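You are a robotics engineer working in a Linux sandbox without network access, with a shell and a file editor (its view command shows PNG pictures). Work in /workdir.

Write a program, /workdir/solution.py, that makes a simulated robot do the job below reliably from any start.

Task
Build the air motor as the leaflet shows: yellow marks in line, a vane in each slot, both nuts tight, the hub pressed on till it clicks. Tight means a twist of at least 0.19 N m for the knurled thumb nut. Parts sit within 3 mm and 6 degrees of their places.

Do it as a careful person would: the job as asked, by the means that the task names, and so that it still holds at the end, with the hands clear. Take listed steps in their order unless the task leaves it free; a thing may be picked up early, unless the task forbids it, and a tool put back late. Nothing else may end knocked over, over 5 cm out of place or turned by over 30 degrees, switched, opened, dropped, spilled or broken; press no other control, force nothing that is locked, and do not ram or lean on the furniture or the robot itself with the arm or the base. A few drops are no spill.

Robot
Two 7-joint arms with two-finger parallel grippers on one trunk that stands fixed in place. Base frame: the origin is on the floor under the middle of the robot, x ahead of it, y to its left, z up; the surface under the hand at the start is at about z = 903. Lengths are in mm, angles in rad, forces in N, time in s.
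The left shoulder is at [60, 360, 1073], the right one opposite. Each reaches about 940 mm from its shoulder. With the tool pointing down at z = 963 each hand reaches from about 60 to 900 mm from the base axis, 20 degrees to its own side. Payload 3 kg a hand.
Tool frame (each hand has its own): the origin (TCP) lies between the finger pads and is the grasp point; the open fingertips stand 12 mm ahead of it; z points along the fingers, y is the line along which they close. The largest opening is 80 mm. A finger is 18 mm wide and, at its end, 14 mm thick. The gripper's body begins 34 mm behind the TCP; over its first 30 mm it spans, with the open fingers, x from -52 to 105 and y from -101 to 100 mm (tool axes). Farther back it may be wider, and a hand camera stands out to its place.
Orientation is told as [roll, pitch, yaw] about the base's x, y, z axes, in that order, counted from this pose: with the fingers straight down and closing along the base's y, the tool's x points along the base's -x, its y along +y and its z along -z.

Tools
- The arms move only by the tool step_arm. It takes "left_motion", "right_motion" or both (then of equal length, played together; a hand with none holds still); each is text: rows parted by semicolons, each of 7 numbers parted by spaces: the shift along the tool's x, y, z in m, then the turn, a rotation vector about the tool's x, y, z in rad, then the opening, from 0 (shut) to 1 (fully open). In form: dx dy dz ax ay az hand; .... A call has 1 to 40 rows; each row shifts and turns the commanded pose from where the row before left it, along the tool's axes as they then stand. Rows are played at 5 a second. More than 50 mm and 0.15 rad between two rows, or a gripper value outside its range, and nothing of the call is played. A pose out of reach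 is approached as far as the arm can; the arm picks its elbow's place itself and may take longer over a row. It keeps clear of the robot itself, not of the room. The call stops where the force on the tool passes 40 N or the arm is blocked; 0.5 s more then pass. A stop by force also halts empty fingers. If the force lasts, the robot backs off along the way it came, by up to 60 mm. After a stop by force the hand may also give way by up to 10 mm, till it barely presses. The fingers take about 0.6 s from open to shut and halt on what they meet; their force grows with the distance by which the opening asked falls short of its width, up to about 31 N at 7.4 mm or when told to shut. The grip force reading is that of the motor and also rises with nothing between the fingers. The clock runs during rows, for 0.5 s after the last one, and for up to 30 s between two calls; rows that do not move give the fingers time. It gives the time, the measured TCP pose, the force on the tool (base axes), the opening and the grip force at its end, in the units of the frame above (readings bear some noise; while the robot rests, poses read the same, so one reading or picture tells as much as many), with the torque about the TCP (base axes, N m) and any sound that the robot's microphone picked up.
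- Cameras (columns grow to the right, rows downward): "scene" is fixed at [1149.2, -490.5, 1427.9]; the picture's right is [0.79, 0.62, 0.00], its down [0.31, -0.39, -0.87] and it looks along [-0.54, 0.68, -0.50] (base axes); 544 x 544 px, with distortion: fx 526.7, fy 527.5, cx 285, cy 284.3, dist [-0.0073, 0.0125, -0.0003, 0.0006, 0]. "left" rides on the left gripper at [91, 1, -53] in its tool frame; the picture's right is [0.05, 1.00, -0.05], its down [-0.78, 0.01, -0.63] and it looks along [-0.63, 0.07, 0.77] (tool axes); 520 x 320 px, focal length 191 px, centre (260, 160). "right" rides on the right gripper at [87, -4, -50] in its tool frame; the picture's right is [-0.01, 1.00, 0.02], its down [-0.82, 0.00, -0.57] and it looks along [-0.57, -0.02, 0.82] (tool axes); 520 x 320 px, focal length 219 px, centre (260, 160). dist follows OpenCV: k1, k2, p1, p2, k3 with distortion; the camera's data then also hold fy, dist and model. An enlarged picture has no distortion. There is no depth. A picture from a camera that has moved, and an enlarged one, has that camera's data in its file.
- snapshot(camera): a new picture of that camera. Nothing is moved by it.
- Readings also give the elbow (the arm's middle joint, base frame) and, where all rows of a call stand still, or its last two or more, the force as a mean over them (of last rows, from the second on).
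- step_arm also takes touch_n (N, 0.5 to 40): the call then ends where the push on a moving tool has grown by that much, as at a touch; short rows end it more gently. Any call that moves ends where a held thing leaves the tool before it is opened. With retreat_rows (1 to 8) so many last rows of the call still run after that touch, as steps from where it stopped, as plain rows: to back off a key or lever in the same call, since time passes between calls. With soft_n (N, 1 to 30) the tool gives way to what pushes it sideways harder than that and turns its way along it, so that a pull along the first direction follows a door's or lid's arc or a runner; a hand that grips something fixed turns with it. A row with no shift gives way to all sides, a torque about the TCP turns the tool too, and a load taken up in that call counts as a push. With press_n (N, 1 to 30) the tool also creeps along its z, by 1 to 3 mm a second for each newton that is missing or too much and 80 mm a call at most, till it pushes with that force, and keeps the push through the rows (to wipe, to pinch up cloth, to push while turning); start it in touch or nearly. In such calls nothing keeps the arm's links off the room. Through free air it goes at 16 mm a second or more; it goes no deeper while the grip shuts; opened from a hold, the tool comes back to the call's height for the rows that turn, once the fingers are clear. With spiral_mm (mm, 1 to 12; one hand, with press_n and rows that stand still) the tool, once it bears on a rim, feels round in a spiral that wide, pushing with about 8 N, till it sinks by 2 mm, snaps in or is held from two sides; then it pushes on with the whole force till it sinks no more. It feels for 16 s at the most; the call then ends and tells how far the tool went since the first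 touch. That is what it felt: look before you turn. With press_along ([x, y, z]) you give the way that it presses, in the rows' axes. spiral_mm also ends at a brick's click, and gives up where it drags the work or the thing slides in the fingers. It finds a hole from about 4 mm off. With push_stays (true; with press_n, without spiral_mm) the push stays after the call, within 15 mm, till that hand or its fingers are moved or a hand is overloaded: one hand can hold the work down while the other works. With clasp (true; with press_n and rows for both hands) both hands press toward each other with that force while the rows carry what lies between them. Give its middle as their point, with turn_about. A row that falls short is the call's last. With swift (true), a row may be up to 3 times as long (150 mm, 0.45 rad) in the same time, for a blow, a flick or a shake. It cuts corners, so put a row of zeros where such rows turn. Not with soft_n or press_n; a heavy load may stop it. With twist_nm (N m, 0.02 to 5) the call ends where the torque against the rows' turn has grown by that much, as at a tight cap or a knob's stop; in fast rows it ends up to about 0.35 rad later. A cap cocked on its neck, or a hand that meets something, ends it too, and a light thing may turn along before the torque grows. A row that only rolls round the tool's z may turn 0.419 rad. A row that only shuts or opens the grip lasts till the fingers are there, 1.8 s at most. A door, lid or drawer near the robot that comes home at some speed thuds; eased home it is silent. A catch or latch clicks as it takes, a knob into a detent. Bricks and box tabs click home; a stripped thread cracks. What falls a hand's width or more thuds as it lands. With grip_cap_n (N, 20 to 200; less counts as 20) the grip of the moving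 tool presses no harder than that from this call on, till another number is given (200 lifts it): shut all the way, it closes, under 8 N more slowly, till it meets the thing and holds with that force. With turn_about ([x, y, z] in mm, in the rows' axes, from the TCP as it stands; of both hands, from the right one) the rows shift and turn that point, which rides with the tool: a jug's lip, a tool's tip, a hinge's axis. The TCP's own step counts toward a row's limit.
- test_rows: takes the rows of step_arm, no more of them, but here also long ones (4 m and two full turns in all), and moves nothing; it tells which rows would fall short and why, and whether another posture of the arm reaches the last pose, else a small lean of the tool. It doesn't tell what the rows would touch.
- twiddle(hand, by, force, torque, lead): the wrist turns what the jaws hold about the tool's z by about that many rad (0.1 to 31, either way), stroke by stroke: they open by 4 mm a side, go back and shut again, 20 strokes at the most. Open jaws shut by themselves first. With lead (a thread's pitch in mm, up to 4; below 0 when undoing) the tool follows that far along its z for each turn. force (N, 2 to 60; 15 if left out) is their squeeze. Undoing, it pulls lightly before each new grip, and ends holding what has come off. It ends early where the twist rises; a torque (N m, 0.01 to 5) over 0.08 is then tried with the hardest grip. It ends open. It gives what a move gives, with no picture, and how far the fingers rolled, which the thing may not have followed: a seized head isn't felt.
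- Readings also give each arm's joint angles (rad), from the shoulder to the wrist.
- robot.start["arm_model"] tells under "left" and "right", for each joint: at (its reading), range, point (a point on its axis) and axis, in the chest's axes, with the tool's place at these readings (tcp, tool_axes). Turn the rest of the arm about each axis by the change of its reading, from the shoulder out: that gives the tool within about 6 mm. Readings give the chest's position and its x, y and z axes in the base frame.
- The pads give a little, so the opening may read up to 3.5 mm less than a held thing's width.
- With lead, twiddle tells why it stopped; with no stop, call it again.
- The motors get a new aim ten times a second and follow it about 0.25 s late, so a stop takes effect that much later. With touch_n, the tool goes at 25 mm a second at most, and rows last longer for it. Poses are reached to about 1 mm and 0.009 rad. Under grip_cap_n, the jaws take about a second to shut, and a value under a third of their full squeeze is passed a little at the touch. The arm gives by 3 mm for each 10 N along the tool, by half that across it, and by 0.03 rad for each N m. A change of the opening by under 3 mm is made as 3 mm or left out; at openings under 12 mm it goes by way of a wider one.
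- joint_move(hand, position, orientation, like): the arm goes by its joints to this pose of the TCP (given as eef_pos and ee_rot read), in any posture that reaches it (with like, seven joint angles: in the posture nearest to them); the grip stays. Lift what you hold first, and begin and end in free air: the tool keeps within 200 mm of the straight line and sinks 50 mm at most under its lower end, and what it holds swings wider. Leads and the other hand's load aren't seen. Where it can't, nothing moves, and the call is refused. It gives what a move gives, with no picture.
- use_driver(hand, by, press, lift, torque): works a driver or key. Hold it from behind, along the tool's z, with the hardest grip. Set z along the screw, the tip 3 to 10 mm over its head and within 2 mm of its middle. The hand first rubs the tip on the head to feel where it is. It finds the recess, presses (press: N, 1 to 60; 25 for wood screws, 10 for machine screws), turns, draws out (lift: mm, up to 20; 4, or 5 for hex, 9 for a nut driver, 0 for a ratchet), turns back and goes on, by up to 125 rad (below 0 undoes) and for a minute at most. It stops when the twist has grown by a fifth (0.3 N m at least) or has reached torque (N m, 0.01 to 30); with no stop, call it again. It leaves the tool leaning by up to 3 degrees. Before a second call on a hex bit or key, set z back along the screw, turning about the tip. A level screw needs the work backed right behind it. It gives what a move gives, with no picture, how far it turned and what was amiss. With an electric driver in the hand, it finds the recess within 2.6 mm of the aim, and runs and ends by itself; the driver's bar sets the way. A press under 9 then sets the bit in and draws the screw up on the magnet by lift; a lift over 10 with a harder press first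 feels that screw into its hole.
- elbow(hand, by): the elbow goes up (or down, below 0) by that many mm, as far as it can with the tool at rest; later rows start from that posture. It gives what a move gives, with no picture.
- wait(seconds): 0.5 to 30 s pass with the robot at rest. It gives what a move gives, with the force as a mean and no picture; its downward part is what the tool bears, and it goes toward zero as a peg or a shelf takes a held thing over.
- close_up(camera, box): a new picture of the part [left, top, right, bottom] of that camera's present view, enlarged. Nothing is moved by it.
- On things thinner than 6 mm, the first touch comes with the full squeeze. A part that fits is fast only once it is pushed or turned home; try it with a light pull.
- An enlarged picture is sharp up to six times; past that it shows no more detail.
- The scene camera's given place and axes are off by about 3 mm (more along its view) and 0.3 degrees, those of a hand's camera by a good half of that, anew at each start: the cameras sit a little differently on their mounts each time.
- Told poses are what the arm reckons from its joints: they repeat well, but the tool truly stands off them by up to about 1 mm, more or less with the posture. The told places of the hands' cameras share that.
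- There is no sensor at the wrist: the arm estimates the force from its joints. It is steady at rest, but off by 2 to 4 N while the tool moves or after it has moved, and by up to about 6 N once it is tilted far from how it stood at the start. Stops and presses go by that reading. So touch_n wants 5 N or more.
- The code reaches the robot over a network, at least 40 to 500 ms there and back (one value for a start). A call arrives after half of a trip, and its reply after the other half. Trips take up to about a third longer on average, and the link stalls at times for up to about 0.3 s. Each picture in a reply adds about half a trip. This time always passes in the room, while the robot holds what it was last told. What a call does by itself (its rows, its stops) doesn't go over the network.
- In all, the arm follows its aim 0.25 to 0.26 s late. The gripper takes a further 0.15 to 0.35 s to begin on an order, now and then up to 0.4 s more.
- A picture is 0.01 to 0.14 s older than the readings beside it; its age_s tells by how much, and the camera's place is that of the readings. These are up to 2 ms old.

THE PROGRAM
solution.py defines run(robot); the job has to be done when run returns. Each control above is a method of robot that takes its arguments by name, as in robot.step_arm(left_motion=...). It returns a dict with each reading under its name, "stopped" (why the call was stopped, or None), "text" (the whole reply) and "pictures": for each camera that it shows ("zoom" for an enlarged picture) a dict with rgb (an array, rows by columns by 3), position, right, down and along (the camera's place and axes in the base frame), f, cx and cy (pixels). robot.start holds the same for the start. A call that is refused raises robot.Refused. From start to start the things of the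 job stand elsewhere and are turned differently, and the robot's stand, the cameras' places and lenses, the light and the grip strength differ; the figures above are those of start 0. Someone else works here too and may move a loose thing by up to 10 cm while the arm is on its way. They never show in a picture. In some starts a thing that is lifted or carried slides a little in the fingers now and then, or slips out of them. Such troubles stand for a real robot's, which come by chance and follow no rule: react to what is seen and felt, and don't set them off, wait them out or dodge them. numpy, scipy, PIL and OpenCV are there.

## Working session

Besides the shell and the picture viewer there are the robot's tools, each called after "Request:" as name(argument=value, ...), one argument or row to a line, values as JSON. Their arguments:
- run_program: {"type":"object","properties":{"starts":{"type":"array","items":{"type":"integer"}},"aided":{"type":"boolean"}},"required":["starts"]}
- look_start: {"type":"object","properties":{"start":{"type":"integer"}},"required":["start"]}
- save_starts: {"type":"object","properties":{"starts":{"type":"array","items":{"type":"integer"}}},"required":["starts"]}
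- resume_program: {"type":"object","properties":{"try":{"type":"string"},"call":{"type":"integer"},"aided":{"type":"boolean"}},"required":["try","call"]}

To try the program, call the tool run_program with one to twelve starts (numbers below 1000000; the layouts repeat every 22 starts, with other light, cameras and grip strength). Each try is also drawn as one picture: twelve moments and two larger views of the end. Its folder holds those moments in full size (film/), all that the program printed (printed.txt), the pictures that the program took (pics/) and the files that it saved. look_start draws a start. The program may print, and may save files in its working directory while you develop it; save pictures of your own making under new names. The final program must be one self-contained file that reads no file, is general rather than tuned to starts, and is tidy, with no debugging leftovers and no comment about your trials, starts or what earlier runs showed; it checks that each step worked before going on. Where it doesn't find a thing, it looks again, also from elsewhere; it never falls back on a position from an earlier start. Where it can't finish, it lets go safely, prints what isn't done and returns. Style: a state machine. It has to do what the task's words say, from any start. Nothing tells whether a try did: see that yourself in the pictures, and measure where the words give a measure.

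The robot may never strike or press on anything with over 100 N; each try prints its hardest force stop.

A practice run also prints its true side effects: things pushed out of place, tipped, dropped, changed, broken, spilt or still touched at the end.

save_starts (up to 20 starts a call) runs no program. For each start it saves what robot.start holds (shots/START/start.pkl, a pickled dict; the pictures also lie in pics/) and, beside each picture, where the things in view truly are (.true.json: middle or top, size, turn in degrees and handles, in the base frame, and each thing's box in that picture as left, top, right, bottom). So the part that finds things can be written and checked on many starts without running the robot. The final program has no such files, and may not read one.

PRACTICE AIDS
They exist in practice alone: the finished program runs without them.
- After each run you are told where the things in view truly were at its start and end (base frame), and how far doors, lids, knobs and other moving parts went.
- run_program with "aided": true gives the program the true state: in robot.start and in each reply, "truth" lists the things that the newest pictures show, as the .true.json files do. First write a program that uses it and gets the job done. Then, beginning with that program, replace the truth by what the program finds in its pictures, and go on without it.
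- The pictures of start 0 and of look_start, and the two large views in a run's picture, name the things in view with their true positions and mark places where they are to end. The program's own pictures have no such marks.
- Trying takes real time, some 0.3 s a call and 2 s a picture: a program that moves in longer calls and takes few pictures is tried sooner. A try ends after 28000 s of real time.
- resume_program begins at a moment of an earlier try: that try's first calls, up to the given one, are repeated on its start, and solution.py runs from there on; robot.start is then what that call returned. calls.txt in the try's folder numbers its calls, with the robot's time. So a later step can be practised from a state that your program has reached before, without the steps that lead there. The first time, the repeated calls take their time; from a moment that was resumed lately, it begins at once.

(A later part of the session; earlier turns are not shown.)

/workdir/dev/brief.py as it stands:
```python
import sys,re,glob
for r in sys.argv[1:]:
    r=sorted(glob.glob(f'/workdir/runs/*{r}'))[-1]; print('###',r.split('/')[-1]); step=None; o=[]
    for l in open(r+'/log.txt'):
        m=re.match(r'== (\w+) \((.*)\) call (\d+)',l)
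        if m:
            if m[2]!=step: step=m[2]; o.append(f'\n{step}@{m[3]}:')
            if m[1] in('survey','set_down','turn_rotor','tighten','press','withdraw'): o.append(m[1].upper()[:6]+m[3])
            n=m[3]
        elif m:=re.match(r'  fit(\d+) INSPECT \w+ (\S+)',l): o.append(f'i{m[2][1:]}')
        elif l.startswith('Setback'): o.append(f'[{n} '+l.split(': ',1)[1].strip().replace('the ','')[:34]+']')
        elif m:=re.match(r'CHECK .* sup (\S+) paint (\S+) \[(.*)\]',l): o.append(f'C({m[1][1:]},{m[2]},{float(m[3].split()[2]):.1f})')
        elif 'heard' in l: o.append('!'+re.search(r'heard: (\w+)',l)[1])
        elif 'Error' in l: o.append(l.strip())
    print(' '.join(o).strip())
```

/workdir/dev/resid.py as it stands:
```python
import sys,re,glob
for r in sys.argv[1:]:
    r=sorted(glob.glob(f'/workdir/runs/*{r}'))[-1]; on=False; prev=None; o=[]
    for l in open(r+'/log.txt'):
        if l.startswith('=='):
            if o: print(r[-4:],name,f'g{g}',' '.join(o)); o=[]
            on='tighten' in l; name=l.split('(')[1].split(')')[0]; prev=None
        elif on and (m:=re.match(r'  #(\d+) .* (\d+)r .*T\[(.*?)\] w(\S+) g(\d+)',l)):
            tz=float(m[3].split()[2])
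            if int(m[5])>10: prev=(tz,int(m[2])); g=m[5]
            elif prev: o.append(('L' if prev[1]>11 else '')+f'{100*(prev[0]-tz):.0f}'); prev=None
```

```bash
cd /workdir && python3 dev/brief.py 2246 2249 2254 2257 2258 2247; python3 dev/resid.py 2247 2248 2251 2254 2255 2258 2260 2263 2264
```

```text
### 029_start2246
lower bearing@0: SURVEY15 i.97 PRESS76 C(.89,1.00,-0.3) 
rotor@86: i.34 i.84 SET_DO103 i.85 C(.65,1.00,0.6) 
cylinder@127: i.74 C(.84,0.33,0.3) C(.74,0.35,0.7) [150 part is not in its place] SURVEY157 i.14 i.17 SURVEY184 i.20 SURVEY232 i.15 SURVEY279 SURVEY322 SURVEY365 SURVEY408 SURVEY451 WITHDR494
### 029_start2249
lower bearing@0: SURVEY15 i.96 PRESS77 C(.83,1.00,-0.4) 
rotor@87: i.76 C(.63,1.00,0.8) 
cylinder@108: i.81 [118 right arm was stopped in row 21 (r] SURVEY121 i.85 SET_DO151 i.84 C(.71,0.61,0.6) 
vane 1@175: i.86 [179 fingers met something else or miss] i.93 C(.59,0.88,-0.0) 
vane 2@205: i.93 TURN_R209 C(.53,0.82,-0.7) 
vane 3@232: i.00 SURVEY236 i.00 i.00 i.92 TURN_R266 C(.00,1.00,-1.1) C(.60,0.93,-0.5) 
vane 4@295: i.87 TURN_R299 C(.50,0.90,0.1) 
end plate@322: i.81 [326 fingers met something else or miss] i.86 [335 fingers met something else or miss] i.87 [344 fingers met something else or miss] i.86 [353 fingers met something else or miss] i.86 [362 fingers met something else or miss] i.85 [371 fingers met something else or miss] i.82 [380 fingers met something else or miss] i.86 [389 fingers met something else or miss] i.86 [398 fingers met something else or miss] WITHDR402
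### 029_start2254
lower bearing@0: SURVEY15 i.96 PRESS76 C(.79,1.00,-0.2) 
rotor@86: i.78 C(.69,1.00,0.3) 
cylinder@107: i.85 C(.69,0.53,-0.4) 
vane 1@128: i.94 TURN_R132 C(.51,0.90,-0.3) 
vane 2@155: i.91 TURN_R159 C(.40,0.66,0.3) 
vane 3@182: i.94 TURN_R186 C(.48,0.72,-0.5) 
vane 4@209: i.95 TURN_R213 C(.37,0.66,0.3) 
end plate@236: i.91 C(.72,0.98,-0.1) 
upper bearing@257: i.96 PRESS275 C(.81,1.00,-0.3) 
nut 1@286: i.83 TIGHTE304 C(.68,0.97,-0.5) TIGHTE418 C(.70,0.96,-0.3) 
nut 2@495: i.83 [499 fingers met something else or miss] i.79 TIGHTE522 C(.55,0.95,-0.0) TIGHTE636 C(.52,0.96,-0.5) TIGHTE750 if s.n>MAXCALLS or time.time()-T0>MAXWALL: raise RuntimeError('guard') RuntimeError: guard
### 029_start2257
lower bearing@0: SURVEY15 i.97 PRESS78 C(.71,1.00,2.7) PRESS88 C(.72,1.00,2.6) PRESS98 C(.72,1.00,2.8) PRESS108 C(.88,1.00,-0.1) 
rotor@118: i.83 C(.74,1.00,0.6) 
cylinder@139: i.87 [143 part is not where it was] i.00 SURVEY150 i.90 C(.85,0.56,0.5) 
vane 1@189: i.88 TURN_R193 C(.65,0.96,0.3) 
vane 2@216: i.93 TURN_R220 C(.46,0.92,0.7) 
vane 3@243: i.87 TURN_R247 C(.45,0.88,-0.1) 
vane 4@270: i.79 TURN_R274 C(.42,0.88,0.5) 
end plate@299: i.93 SET_DO311 i.82 C(.91,0.96,0.5) 
upper bearing@338: i.96 PRESS356 C(.86,1.00,19.3) PRESS366 C(.88,1.00,18.5) PRESS376 C(.72,1.00,17.7) PRESS386 C(.49,1.00,15.0) C(.46,1.00,16.5) [396 part is not in its place] SURVEY403 i.86 WITHDR426
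### 029_start2258
lower bearing@0: SURVEY15 i.95 PRESS76 C(.95,1.00,0.0) 
rotor@86: i.82 C(.70,1.00,0.6) 
cylinder@109: i.87 C(.82,0.59,-0.1) 
vane 1@130: i.93 TURN_R134 C(.56,0.94,0.1) 
vane 2@157: i.93 TURN_R161 C(.58,0.88,0.2) 
vane 3@184: i.95 TURN_R188 C(.41,0.98,0.3) 
vane 4@211: i.94 TURN_R215 C(.43,0.96,0.2) 
end plate@238: i.93 C(.80,1.00,-0.5) 
upper bearing@261: i.97 PRESS281 C(.91,1.00,-0.1) 
nut 1@292: i.87 TIGHTE310 C(.64,0.96,-0.1) TIGHTE439 C(.58,0.97,-0.1) 
nut 2@459: i.08 SET_DO471 i.75 TIGHTE492 C(.65,0.96,0.6) TIGHTE622 C(.52,0.97,0.4) 
hub@750: i.00 SURVEY754 i.84 SET_DO786 i.85 if s.n>MAXCALLS or time.time()-T0>MAXWALL: raise RuntimeError('guard') RuntimeError: guard
### 029_start2247
lower bearing@0: SURVEY15 i.95 PRESS78 C(.62,1.00,2.4) PRESS88 C(.63,1.00,3.0) PRESS98 C(.60,1.00,2.5) PRESS108 C(.87,1.00,0.1) 
rotor@118: i.77 C(.78,1.00,0.6) 
cylinder@139: i.82 SET_DO151 i.85 C(.92,0.45,0.0) 
vane 1@175: i.93 C(.56,0.94,-0.1) 
vane 2@196: i.92 TURN_R200 C(.52,0.86,-0.2) 
vane 3@223: i.91 TURN_R227 C(.49,0.76,0.0) 
vane 4@250: i.93 TURN_R254 C(.51,0.80,0.2) 
end plate@277: i.95 C(.86,0.99,0.3) 
upper bearing@299: i.98 PRESS317 C(.84,1.00,-0.3) 
nut 1@328: i.80 [332 fingers met something else or miss] i.66 TIGHTE355 C(.67,0.94,0.3) 
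nut 2@417: i.84 [421 fingers met something else or miss] i.76 TIGHTE444 C(.53,0.97,0.3) TIGHTE573 C(.29,0.95,0.1) 
hub@620: i.85 SET_DO632 i.83 PRESS652 !snap C(.38,0.94,1.0) 
done@659: WITHDR659
2247 nut 1 g36 L-8 L-5 L18 10 -1 L-2 L2 L-2 L-8 L4 L2 L-14 L-2 L7 2 L10 20 26
2247 nut 2 g37 L-1 L2 L0 L-4 L17 -1 L-2 L0 L-3 L0 L1 L-1 L-4 L22 10 6 6 7 -1 L32 5 L34 3 L23 12 12 4 L20 9 12 14 11 12 13 13 15 15 7 10 16
2247 nut 2 g36 L21 10 2 L12 17 17 16 12 36 13 18 13 44
2248 nut 1 g32 L-6 L1 L0 L-1 L0 L1 L-13 L4 L-5 L20 8 23 24
2248 nut 2 g32 L0 L1 L-3 L7 0 L2 L5 L8 0 L-1 L3 L0 L-1 L0 L-1 L7 5 L10 15 1 L-1 L-16 L14 12 7 15 14 20 23
2251 nut 1 g26 L5 L4 L6 -1 L1 L0 L0 L1 L-5 L-5 L-7 L15 9 16 18 15 -7 L17 26 12 21
2251 nut 2 g26 L31 -1 L-3 L1 L0 L-12 L-1 L-7 L-2 L6 1 L0 L9 15 11 18 14 21 20
2254 nut 1 g24 L1 L2 L1 L6 1 L2 L-11 L-7 L5 L8 5 L6 8 7 1 L6 1 L6 9 10 11 5 L5 L8 3 L9 6 9 9 13 8 2 L10 4 L13
2254 nut 1 g24 L5 L8 15 9 17 14 14 15 7 15 10 9 9 15 14 15 20 11 13 19 19 12 20
2254 nut 2 g24 L-7 L-1 L0 L-2 L-2 L-7 L6 4 L21 16 19 20 19 22 19 14 16 13 15 13 19 17 18 18 15 9 12 16 12 6 L11 11 11 5 L5
2254 nut 2 g24 L13 8 9 11 7 8 10 9 6 3 L4 L7 -6 L-4 L1 L0 L-2 L-4 L-6 L6 6 10 3 L1 L5 L6 0 L4 L9 6 6 10 4 L10 5
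2255 nut 1 g32 L0 L1 L1 L2 L-1 L-5 L-14 L1 L-8 L6 11 13 18 7 15 12 11 9 15 14 12 12 19 12 19 24 19 6 20
2255 nut 2 g32 L1 L0 L5 L1 L3 L1 L5 L0 L-1 L-2 L-1 L3 L1 L15 26 24
2258 nut 1 g31 L2 L0 L6 2 L10 2 L0 L-2 L-6 L12 0 L16 1 L-10 L-6 L-1 L1 L0 L13 17 12 7 16 13 5 L20 11 10 8 10 9 9 12 20 8 14 11 7 10 6
2258 nut 1 g31 L11 13 21 24
2258 nut 2 g31 L-3 L-3 L-2 L12 0 L5 L0 L1 L-1 L2 L-2 L-1 L-6 L0 L0 L15 11 18 15 25 16 7 16 17 11 15 14 6 9 14 11 14 11 12 12 15 6 9 12 6
2258 nut 2 g31 L14 14 -12 L3 L3 L22 -1 L5 L7 10 6 4 L15 -1 L10 3 L11 11 17 2 L13 14 12 15 17 14 18 11 19 19 14 16 6 19 19 18 18 18 20 23
2260 nut 1 g27 L3 L16 1 L-1 L5 L6 14 0 L6 -1 L-9 L-2 L3 L-6 L2 L16 1 L1 L6 9 7 1 L5 L8 8 13 13 11 10 12 13 14 14 12 15
2260 nut 1 g27 L2 L18 8 9 10 16 15 17 9 10 14 13 14 18 8 16 14 16 18 13 21 19 18 17 16 19 15 21
2260 nut 2 g27 L-11 L3 L15 1 L-5 L6 0 L13 0 L-13 L1 L0 L-1 L5 L4 L12 18 7 18 24 17 19 17 22
2263 nut 1 g31 L3 L11 1 L-1 L0 L-14 L3 L-1 L4 L-9 L3 L3 L4 L0 L-21 L-3 L17 12 26 16 17 20
2263 nut 2 g31 L0 L6 3 L0 L3 L-1 L3 L3 L-2 L0 L12 -4 L2 L1 L10 2 L6 2 L12 24 25
2264 nut 1 g44 L1 L5 L3 L0 L4 L-5 L1 L-1 L2 L1 L2 L17 1 L9 17 19 35 17 17 23
2264 nut 2 g44 L-3 L14 3 L-2 L-8 L5 L14 0 L7 -1 L4 L-2 L-4 L6 -3 L15 -12 L5 L2 L-1 L-4 L-5 L1 L-8 L13 10 24 15 24
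```

```bash
cd /workdir && cat src/h_states.py
```

```text
# ---------------------------------------------------------------- the job


class State(Enum):
    RISE = auto()
    FIND_BASE = auto()
    SURVEY = auto()
    INSPECT = auto()
    PLAN = auto()
    TURN_ROTOR = auto()
    GRASP = auto()
    CARRY = auto()
    SET_DOWN = auto()
    INSERT = auto()
    PRESS = auto()
    TIGHTEN = auto()
    CHECK = auto()
    RECOVER = auto()
    WITHDRAW = auto()
    END = auto()


# How often a state may be entered for one part before the job is given up.
PATIENCE = {state: 8 for state in State} | {State.INSPECT: 36, State.PLAN: 16, State.GRASP: 12, State.CARRY: 12,
                                            State.PRESS: 4, State.WITHDRAW: 3}


@dataclass
class Step:
    """One part of the leaflet. Heights are nominal ones above the board."""
    name: str
    kind: str
    seat: float
    entry: float  # the part is brought in above this height
    short: tuple  # how far above its seat it may be let go, the better ones first
    leeway: float  # how much higher still it may stop and yet have entered
    straddle: int  # the opening with which the fingertips press on it
    support: float  # how well pictures have to bear it out in its seat
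    finish: State = None


STEPS = [
    Step("lower bearing", "bearing", DECK - POCKET_DEPTH, DECK, (4.8, 6.5, 8), 2.5, 16, 0.55, State.PRESS),
    Step("rotor", "rotor", ROTOR_FOOT, DECK, (0,), 1.5, 0, 0.4),
    Step("cylinder", "cylinder", DECK, SHAFT_TOP, (0, 5, 10), 3.0, 40, 0.45),
    *(Step(f"vane {k}", "vane", DECK, SHAFT_TOP, (10, 13, 18), 5.0, 0, 0.2) for k in (1, 2, 3, 4)),
    Step("end plate", "plate", CYLINDER_TOP, SHAFT_TOP, (0, 4), 3.0, 30, 0.55),
    Step("upper bearing", "bearing", PLATE_TOP - POCKET_DEPTH, SHAFT_TOP, (4.8, 8), 18.0, 17, 0.55, State.PRESS),
    *(Step(f"nut {k}", "nut", PLATE_TOP, SHAFT_TOP, (0,), 10.5, 0, 0.22, State.TIGHTEN) for k in (1, 2)),
    Step("hub", "hub", SHAFT_TOP - HUB_BORE, SHAFT_TOP, (0,), 9.0, 0, 0.3, State.PRESS),
]
CRAMPED = 0.15  # the cost from which a slot is turned to a better place before its vane goes in
PRESS_FORCE = 33
NUT_TORQUE, FREE_TORQUE, NUT_TURNS, CREEP = 0.2, 0.06, 7.5, 0.2


class Assembly:
    """The state machine: each state is a method that returns the next state."""

    def __init__(self, robot):
        self.robot = robot
        self.arms = [Arm(robot, name) for name in ("left", "right")]
        self.arm, self.out = self.arms[0], list(self.arms)
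        self.todo = list(STEPS)
        self.state, self.retry, self.visits = State.RISE, State.RISE, Counter()
        self.bench = self.area = self.thing = self.way = self.held = self.goal = None
        self.finished = self.doubted = False

    def run(self):
        while self.state is not State.END:
            leaving = self.state is State.WITHDRAW
            self.visits[self.state] += 1
            if self.visits[self.state] > PATIENCE[self.state]:
                self.state = State.END if leaving else State.WITHDRAW
                continue
            try:
                self.state = getattr(self, self.state.name.lower())()
            except (Setback, self.robot.Refused) as setback:
                print(f"Setback in {self.state.name}: {setback}")
                self.state = State.WITHDRAW if leaving else State.RECOVER
        print("Not done: " + ", ".join(step.name for step in self.todo) if self.todo else "The air motor is built.")

    @property
    def step(self):
        return self.todo[0]

    # ------------------------------------------------------------ moves that several states share

    def use(self, arm):
        """Work with this arm from now on, with the other one out of the way."""
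        for other in self.out:
            if other is not arm:
                self.park(other)
        self.arm, self.out = arm, [arm]
        return arm

    def park(self, arm):
        pose = shift(400, 450 * arm.side, ALOFT) @ DOWN
        travel(self.bench, arm, pose, arm.chain.postures([pose])[0][0])

    def overlook(self, eye):
        """Bring the camera of the nearer arm as close as can be to a place high above the bench."""
        arm = self.use(self.arms[int(eye[1, 3] < 0)])
        tool = eye @ CROSSWISE @ DOWN @ turn(y=0.2) @ shift(*-arm.mount[:3, 3])
        inward = unit(arm.chain.shoulder - tool[:3, 3]) * [1, 1, 0]
        poses = [shift(*back * inward) @ tool for back in range(0, 400, 20)]
        joints, reached = arm.chain.postures(poses)
        arm.opening = WIDEST
        travel(self.bench, arm, poses[reached.argmax()], joints[reached.argmax()])
        return arm

    def look(self, point, span, distance=155.0, count=2):
        """Close views of a point from several sides, as far as a camera can be brought there."""
        views, arms = [], self.arms
        for _ in range(count):
            arm, reach = plan_look(self.bench, arms, self.arm, self.thing, point, distance, views)
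            if np.isfinite(reach.cost):
                self.use(arm).opening = WIDEST
                travel(self.bench, arm, reach.pose, reach.joints)
                views.append(arm.close_view(point, span))
                arms = [arm]
        return views

    def hover_over(self, pose, depth, opening):
        """Bring a hand, as upright as can be, over a place on the motor; return its pose at the place itself."""
        leans = np.radians([0, 2, -2, 4, -4, 8, -8, 12, -12, 16, -16])
        tools = np.vstack([pose @ spins(36) @ DOWN @ turn(y=lean) @ shift(z=-depth) for lean in leans])
        site = Site(self.bench, pose[:3, 3], self.thing)
        costs = site.crowding(raised(tools, 3), opening) + 3 * np.abs(leans).repeat(36)
        arm, reach = min(((arm, site.best_reach(arm, tools, costs + 0.2 * (arm is not self.arm), HOVER))
                          for arm in self.arms), key=lambda way: way[1].cost)
        if np.isinf(reach.cost):
            raise Setback("no hand can be brought over the part")
        self.use(arm).opening = opening
        travel(self.bench, arm, raised(reach.pose, HOVER), reach.joints)
        return shift(*carry(self.sight_motor(), pose[:3, 3]) - pose[:3, 3]) @ reach.pose

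    def stroke(self, tool):
        """How far back and how far on, clockwise, the hand is free to turn about the upright line through its TCP."""
        arm, angles = self.arm, lattice((5.0,), 0.1)
        poses = np.array([turned(tool, -angle * UP) for angle in angles])
        free = arm.chain.solve(poses, arm.joints + angles * np.eye(7)[6])[1]
        free &= np.isfinite(Site(self.bench, tool[:3, 3], self.thing).crowding(raised(poses, 3), 16))
        barred = angles[~free, 0]
        back = barred[barred < 0].max(initial=-4.5) + 0.1
        return back, min(barred[barred > 0].min(initial=4.5) - 0.1, back + 4.4)

    def let_go(self):
        self.held = None
        self.arm.set_opening(self.way.grip.release)
        self.arm.lift(HOVER + 10)

    def lay_down(self, tool):
        """Lower the held part till it stands, and leave it there."""
        self.arm.feel_down(tool)
        self.thing.pose = self.arm.pose @ self.held
        self.thing.pose = settled(self.bench, self.thing)
        self.let_go()

    def put_back(self):
        self.thing.pose = self.arm.pose @ self.held
        travel(self.bench, self.arm, raised(self.way.pick.pose, 2 * HOVER), self.way.pick.joints, self.thing)
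        self.lay_down(self.way.pick.pose)

    def count_as_fitted(self, pose):
        """Take the part to be on the seat nearest to a pose, till the check says otherwise."""
        seat = self.nearest_seat(pose)
        self.thing.pose = min(likenesses(self.step.kind, seat), key=lambda likeness: gap(likeness, pose))
        self.bench.leads.remove(self.thing)
        self.bench.built.append(self.thing)
        self.finished, self.retry = not self.step.finish, State.CHECK

    def count_as_dropped(self, pose):
        """Have the part looked for under a pose, and first of all in its seat if that is there."""
        if level_gap(self.nearest_seat(pose), pose) < 30:
            self.count_as_fitted(pose)
        else:
            self.thing.merit, back = 0.0, (self.way.pick.pose - pose)[:3, 3] * [1, 1, 0]
            self.search(pose[:3, 3] + min(length(back), 50) * unit(back))

    def search(self, point=None):
        """Have the next survey cover the surroundings of a point, or else the whole bench."""
        bench, self.retry = self.bench, State.SURVEY
        if point is None:
            self.area = Area(bench.at(0, -5), (340, 205))
        else:
            self.area = Area(placed(bench.base.pose, (*point[:2], bench.board_top)), (165, 145))
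        return State.SURVEY

    # ------------------------------------------------------------ measurements that several states share

    def gripping(self):
        grip = self.way.grip
        return 0.5 * grip.width - 0.5 < self.arm.width < grip.opening - 6

    def measure_held(self, *guesses):
        """See how the part sits between the fingers."""
        if not self.gripping():
            raise Setback("the part is not between the fingers")
        arm, thing, depth = self.arm, self.thing, self.way.grip.depth
        shape, others, guesses = thing.shape, self.bench.others(thing), [*guesses, self.held]
        views = [arm.close_view(carry(arm.pose @ self.held, shape.middle), 2.2 * shape.reach + 15)]
        poses = [arm.pose @ shift(z=depth) @ turn(y=swing) @ shift(z=-depth) @ guess
                 for guess in guesses for swing in np.radians(np.arange(-36, 37, 4))]
        slid = hunt(shape, poses, views, lattice((6, 0, 9), 1.2) @ arm.pose[:3, :3].T, 1.0, others)
        fits = [fit(shape, pose, views, (1.0, 0.4, 0.5, 0.04, 0.05, 0.02), others, axes=arm.pose)
                for pose in (slid, *arm.pose @ guesses)]
        found = max(fits, key=lambda entry: entry.support - 0.15 * (entry is fits[0]))
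        in_sight = len(views[0].outline(shape, fits[-1].pose, 1.0, others)[0])
        if found.support < 0.4 * min(in_sight / FEWEST_POINTS, 1):
            raise Setback("the part sits badly between the fingers")
        thing.pose, self.held = found.pose, inverse(arm.pose) @ found.pose

    def sight_motor(self, views=None):
        """Make the motor fit the views, or a picture taken from here; return the small change."""
        bench = self.bench
        top = [thing for thing in bench.built if thing.kind in ("base", "cylinder", "plate") and thing is not self.thing][-1]
        views = views or [self.arm.close_view(top.middle, 120)]
        found = fit(top.shape, top.pose, views, (0.6, 0.6, 0.2 * len(views) ** 2, 0, 0, 0.004), bench.others(top))
        change = found.pose @ inverse(top.pose) if found.support > 0.5 else np.eye(4)
        for thing in bench.built:
            thing.pose = change @ thing.pose
        return change

    def spin_rotor(self, angle):
        for thing in self.bench.fitted("rotor") + self.bench.fitted("vane"):
            thing.pose = turned(thing.pose, angle * UP, self.bench.base.pose[:3, 3])

    def sight_rotor(self):
        """See how the slots stand now; return the change that makes the rotor fit this picture."""
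        bench = self.bench
        rotor = bench.fitted("rotor")[0]
        view = self.arm.close_view(bench.at(z=CYLINDER_TOP + 8)[:3, 3], 70)
        others, before = bench.others(rotor), rotor.pose
        poses = twisted(rotor.shape, before, lattice((0, 0, 0.78), 0.052))
        pose = hunt(rotor.shape, poses, [view], lattice((1.7, 1.7, 0), 0.8), 0.8, others)
        found = fit(rotor.shape, pose, [view], (0.7, 0.7, 0.2, 0.004, 0.004, 0.05), others)
        self.spin_rotor(turn_between(before, found.pose)[2])
        return found.pose @ inverse(before)

    def seats(self):
        """The free places of the present part, each with a cost. Vanes have most room far from the mark."""
        bench, step = self.bench, self.step
        if step.kind == "vane":
            first = yaw_of(bench.fitted("rotor")[0].pose[:3, 0]) - yaw_of(bench.base.pose[:3, 0])
            seats = [(bench.at(z=step.seat) @ turn(z=angle) @ shift((VANE_RADIUS + np.sin(angle)) * bench.size),
                      1 - np.sin(angle)) for angle in first + np.arange(4) * np.pi / 2]
        else:
            seats = [(bench.at(x, 0, step.seat), 0) for x in ((-STUD_X, STUD_X) if step.kind == "nut" else (0,))]
        return [(seat, cost) for seat, cost in seats
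                if all(length((seat - thing.pose)[:3, 3]) > 10 for thing in bench.fitted(step.kind))]

    def nearest_seat(self, pose):
        return min((seat for seat, _ in self.seats()), key=lambda seat: level_gap(seat, pose))

    def goals(self):
        step = self.step
        ways = [(raised(pose, short), cost + 0.1 * (short - step.short[0]))
                for seat, cost in self.seats() if cost < CRAMPED
                for pose in likenesses(step.kind, seat) for short in step.short]
        poses, costs = map(np.array, zip(*ways))
        rise = (step.entry - step.seat) * self.bench.size - step.short[0] + 10
        return Goals(poses, costs, rise, True, np.radians(17) if step.kind in ("nut", "hub") else STEEPEST_LEAN)

    # ------------------------------------------------------------ the states

    def rise(self):
        """Lift both hands over the bench and see how their cameras sit."""
        for arm in self.arms:
            ahead = 540 - 20 * self.visits[State.RISE]
            arm.go(raised(arm.aim, max(ALOFT - arm.pose[2, 3], 0)), shift(ahead, 190 * arm.side, ALOFT) @ DOWN)
            arm.calibrate()
        return State.FIND_BASE

    def find_base(self):
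        """Find the motor's base and the kit's size, from another place at each attempt."""
        self.retry, self.out = State.FIND_BASE, list(self.arms)
        ahead, aside = ((520, 190), (620, 150), (560, 330), (440, 150))[(self.visits[State.FIND_BASE] - 1) % 4]
        for arm in self.arms:
            arm.go(raised(arm.aim, ALOFT - arm.pose[2, 3]), shift(ahead, aside * arm.side, ALOFT) @ DOWN)
        found = find_base([arm.wide_view() for arm in self.arms])
        if not found or found.support < 0.4:
            raise Setback("the motor's base is not in sight")
        self.bench, self.arm = Bench(found.pose, found.size), self.arms[int(found.pose[1, 3] < 0)]
        views = self.look(self.bench.at(z=40)[:3, 3], 160, 190, 3)
        base = self.bench.base
        poses = twisted(base.shape, base.pose, lattice((0, 0, 0.03), 0.015))
        pose = hunt(base.shape, poses, views, lattice((6, 6, 9), 1.5), 1.5)
        found = fit(base.shape, pose, views, (4, 4, 4, 0, 0, 0.05), widths=(2, 1, 0.5, 0.3, 0.2), size_spread=0.03)
        if found.support < 0.45:
            raise Setback("what seemed to be the motor's base is something else")
        self.bench = Bench(found.pose, found.size * self.bench.size)
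        return self.search()

    def survey(self):
        """Look over an area from a row of places, for the parts and for what stands in the way."""
        bench, centre, (wide, deep) = self.bench, self.area.centre, self.area.half
        tiles, cloud, first = [], [], bench.grey is None
        for k, x in enumerate(self.arm.side * spread_over(40 - wide, wide - 40, 125), self.visits[State.SURVEY]):
            arm = self.overlook(centre @ shift(x, -115 - 50 * (k % 2), 385))
            view = arm.wide_view()
            tiles += [arm.close_view(carry(centre, (x, y, 0)), 175) for y in spread_over(80 - deep, deep - 80, 135)]
            arm.go(shift(-35, -35 * np.sign(x or 1)) @ arm.aim)
            cloud.append(stereo(view, arm.wide_view()))
        if first:
            bench.grey = board_colour(bench, tiles)
        take_stock(bench, self.area, tiles, None if first else self.step.kind)
        map_clutter(bench, self.area, tiles, np.vstack(cloud))
        return State.INSPECT

    def inspect(self):
        """See from close by whether the likeliest find is the part, and how it lies."""
        bench, kind, self.retry = self.bench, self.step.kind, State.INSPECT
        looks = self.visits[State.INSPECT]
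        if not bench.likeliest(kind) or looks % 12 == 0:
            return self.search()
        self.thing = thing = min(bench.likeliest(kind), key=lambda lead: (lead.refusals, level_gap(lead.pose, self.area.centre)))
        views = self.look(thing.middle, 2 * thing.shape.reach + 35)
        finds = views and Finder(bench, kind, views, thing.middle, thing).find(
            Area(shift(*thing.middle), (10, 10)), 1, True, [thing.pose])
        merit = finds[0].merit if finds else 0.0
        if merit > max(SURE - 0.012 * looks, 0.5):
            thing.pose, thing.merit = finds[0].pose, 1.0
            bench.tall = apart_from([thing], bench.tall)
            return State.PLAN
        gone = merit < 0.42 and (thing.merit == 1 or thing.merit > 0.55 and not self.visits[State.SURVEY])
        thing.merit = (0.25 + merit) * min(merit, thing.merit)
        bench.duds.append(Thing(kind, thing.shape, thing.pose))
        return self.search(thing.middle) if gone else State.INSPECT

    def plan(self):
        """Choose arm and grip. If none takes the part straight to its seat, it is first set down in a better way."""
        bench, thing = self.bench, self.thing
        if level_gap(self.nearest_seat(thing.pose), thing.pose) < 2.5 and tilt_of(thing.pose) < 0.2:
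            self.count_as_fitted(thing.pose)
            return self.step.finish or State.CHECK
        if min(cost for _, cost in self.seats()) > CRAMPED:
            return State.TURN_ROTOR
        self.way = Planner(bench, self.arms, thing).plan_or_relay(self.goals(), 3 + 5 * self.visits[State.SET_DOWN])
        if not self.way:
            thing.refusals += 1
            raise Setback("no hand can take the part")
        return State.GRASP

    def turn_rotor(self):
        """Turn the rotor by its shaft till an empty slot faces away from the mark."""
        bench, vane = self.bench, self.thing
        self.thing = bench.fitted("rotor")[0]
        slot = min(self.seats(), key=lambda entry: entry[1])[0]
        angle = wrapped(yaw_of(bench.base.pose[:3, 1]) - yaw_of(slot[:3, 0]))
        tool = self.hover_over(bench.at(z=SHAFT_TOP - 10), 0, 22)
        self.arm.feel_down(tool, pace=4)
        self.arm.twiddle(by=-angle, force=10)
        self.spin_rotor(angle)
        self.arm.lift(HOVER + 10)
        self.sight_rotor()
        self.thing = vane
        return State.PLAN

    def grasp(self):
        """Take the part, if it still lies where it was seen."""
        bench, thing, way = self.bench, self.thing, self.way
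        arm = self.use(way.arm)
        arm.opening = way.grip.opening
        travel(bench, arm, raised(way.pick.pose, HOVER), way.pick.joints)
        view = arm.close_view(thing.middle, 2 * thing.shape.reach + 15)
        found = fit(thing.shape, thing.pose, [view], (0.5, 0.5, 0.15, 0.005, 0.005, 0.01), bench.others(thing))
        if found.support < 0.38:
            raise Setback("the part is not where it was")
        tool, thing.pose = found.pose @ inverse(thing.pose) @ way.pick.pose, found.pose
        if arm.feel_down(tool) < 3:
            arm.set_opening(0)
        if not self.gripping():
            tips = [lattice((7, 7, 0), 1.1) + (0, side * (way.grip.opening / 2 + 7), FINGERTIP) for side in (-1, 1)]
            bench.smudges = np.vstack([bench.smudges, *carry(raised(arm.pose, SMUDGE + 1), tips)])
            thing.refusals += 1
            raise Setback("the fingers met something else or missed the part")
        self.held = inverse(arm.pose) @ thing.pose
        arm.lift(HOVER)
        self.measure_held(*steps_between(self.held, inverse(way.likeness @ way.grip.pose), 10, 0.1))
        return State.CARRY

    def carry(self):
        """Bring the part over its place or, if that cannot be done or has failed twice, over a free spot."""
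        bench, arm, thing, way = self.bench, self.arm, self.thing, self.way
        way.offers += 1
        attitudes = attitudes_of(thing.kind, tilt_of(way.pick.pose @ self.held))
        spots = (goals for attitude in attitudes for goals in resting_places(bench, [arm], thing, attitude))
        for goals in itertools.chain([way.goals] * (way.offers < 3), spots):
            reach, rise = plan_delivery(bench, arm, thing, self.held @ way.likeness, way.grip.release, goals)
            if np.isfinite(reach.cost):
                self.goal, thing.pose = reach.pose @ self.held, arm.pose @ self.held
                travel(bench, arm, raised(reach.pose, rise), reach.joints, thing)
                self.measure_held()
                if gap(self.goal @ inverse(self.held), reach.pose) > 8:
                    return State.CARRY
                return State.INSERT if goals.on_motor else State.SET_DOWN
        self.put_back()
        return State.INSPECT

    def set_down(self):
        """Leave the part on a free spot, to take it anew."""
        self.lay_down(raised(self.goal @ inverse(self.held), -0.5))
        return State.INSPECT

    def insert(self):
        """Line the part up by a last picture and lower it, feeling for the way in if it stops short."""
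        arm, step, clicks = self.arm, self.step, self.arm.clicks
        goal = (self.sight_rotor() if step.kind == "vane" else self.sight_motor()) @ self.goal
        tool = goal @ inverse(self.held)
        arm.go(raised(tool, arm.aim[2, 3] - tool[2, 3] - 3), pace=3)
        left = arm.feel_down(tool)
        if left > step.leeway:
            arm.push_down(10, spiral_mm=3)
            left = arm.pose[2, 3] - tool[2, 3]
        if left > step.leeway and arm.feel_down(raised(arm.aim, -left)) > step.leeway:
            raise Setback("the part did not go in")
        self.count_as_fitted(goal)
        self.finished |= step.kind == "hub" and arm.clicks > clicks
        if step.kind != "hub":
            self.let_go()
        return step.finish or State.CHECK

    def press(self):
        """Press the part home, in the grip if it is still held and else with the fingertips."""
        thing, clicks = self.thing, sum(arm.clicks for arm in self.arms)
        if self.held is None:
            tool = self.hover_over(raised(thing.pose, thing.shape.height), FINGERTIP, self.step.straddle)
            self.arm.feel_down(tool, pace=3)
        else:
            tool = raised(self.arm.aim, (thing.pose - self.arm.aim @ self.held)[2, 3])
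        self.arm.move(raised(tool, -24), pace=1, touch_n=PRESS_FORCE + self.visits[State.PRESS] - 1)
        self.finished |= thing.kind != "hub" or sum(arm.clicks for arm in self.arms) > clicks
        if self.held is None:
            self.arm.lift(HOVER + 10)
        else:
            self.let_go()
        return State.CHECK

    def tighten(self):
        """Run the nut down its stud stroke by stroke, till it has twice been felt to withstand the full twist."""
        nut, proofs = self.thing, 0
        loose = round(2 * nut.shape.blocks[0].radius + 5.3)
        tool = self.hover_over(raised(nut.pose, nut.shape.height), 0, loose)
        arm = self.arm
        if arm.feel_down(tool) > 3:
            raise Setback("the fingers did not get round the nut")
        back, on = self.stroke(tool)
        if on - back < 0.5:
            raise Setback("the hand has no room to turn the nut")
        arm.spin(back)
        borne = 0.0
        for _ in range(int(2 * np.pi * NUT_TURNS / (on - back)) + 25):
            run_down = (on - back - CREEP) * (borne < FREE_TORQUE)
            arm.opening = 0
            arm.spin(run_down, CREEP)
            if arm.width < loose / 2:
                raise Setback("the nut is not between the fingers")
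            borne = arm.twist
            arm.set_opening(loose)
            borne -= arm.twist
            proofs += borne >= NUT_TORQUE and not run_down
            self.finished = proofs == 2
            if self.finished:
                break
            arm.spin(-run_down - CREEP)
        arm.lift(HOVER + 10)
        return State.CHECK

    def check(self):
        """See that the part is in its place and all the way down."""
        bench, thing, step = self.bench, self.thing, self.step
        shape, top, again = thing.shape, thing.shape.height * UP, self.doubted
        views = self.look(carry(thing.pose, top), 115, count=2 + again)
        self.sight_motor(views)
        seat, others = thing.pose, bench.others(thing)
        poses = twisted(shape, seat, lattice((0, 0, 1.05 * (thing.kind in ("rotor", "hub"))), 0.08))
        pose = hunt(shape, poses, views, lattice((2, 2, 9), 1) + 9 * UP, 1.0, others)
        found = fit(shape, pose, views, (0.7, 0.7, 1, 0.02, 0.02, 0.05), others)
        face = carry(found.pose, shape.skin[shape.skin[:, 2] > shape.height - 0.5] * [0.8, 0.8, 1])
        missing = painted(bench, views, thing.kind, face) < 0.35 or found.support < step.support
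        self.doubted = missing and not again
        if self.doubted:
            return State.CHECK
        if missing:
            bench.built.remove(thing)
            self.search(thing.middle)
            raise Setback("the part is not in its place")
        proud = (carry(found.pose, top) - carry(seat, top))[2]
        if not self.finished or proud > (1.2 if self.visits[State.CHECK] < 3 else 2.5):
            return step.finish or State.PRESS
        if thing.kind == "rotor":
            thing.pose = turned(thing.pose, turn_between(thing.pose, found.pose) * UP)
        self.todo.pop(0)
        self.visits.clear()
        return State.INSPECT if self.todo else State.WITHDRAW

    def recover(self):
        """Get the hand clear. A held part is offered once more, or put back; one that slipped out is looked for."""
        arm = self.arm
        if self.held is not None and not self.gripping():
            last_held, self.held = arm.pose @ self.held, None
            if self.retry is not State.CHECK:
                self.count_as_dropped(last_held)
        if arm.opening == 0 and self.way and (self.held is None or self.retry is State.CHECK):
            self.held = None
            arm.set_opening(min(arm.width + 10, WIDEST))
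        arm.move(raised(arm.aim, np.clip(ALOFT - arm.pose[2, 3], 0, HOVER)), pace=7)
        if self.held is not None:
            if self.way.offers < 4:
                self.way.goals.rise += 8
                return State.CARRY
            self.put_back()
        return self.retry

    def withdraw(self):
        """Let go of whatever is held and take the hands away."""
        if self.held is not None and self.visits[State.WITHDRAW] == 1:
            self.put_back()
        elif self.held is not None:
            self.lay_down(raised(self.arm.aim, self.bench.table_top - self.arm.aim[2, 3]))
        for arm in self.out if self.bench else ():
            self.park(arm)
        return State.END


def run(robot):
    Assembly(robot).run()
```

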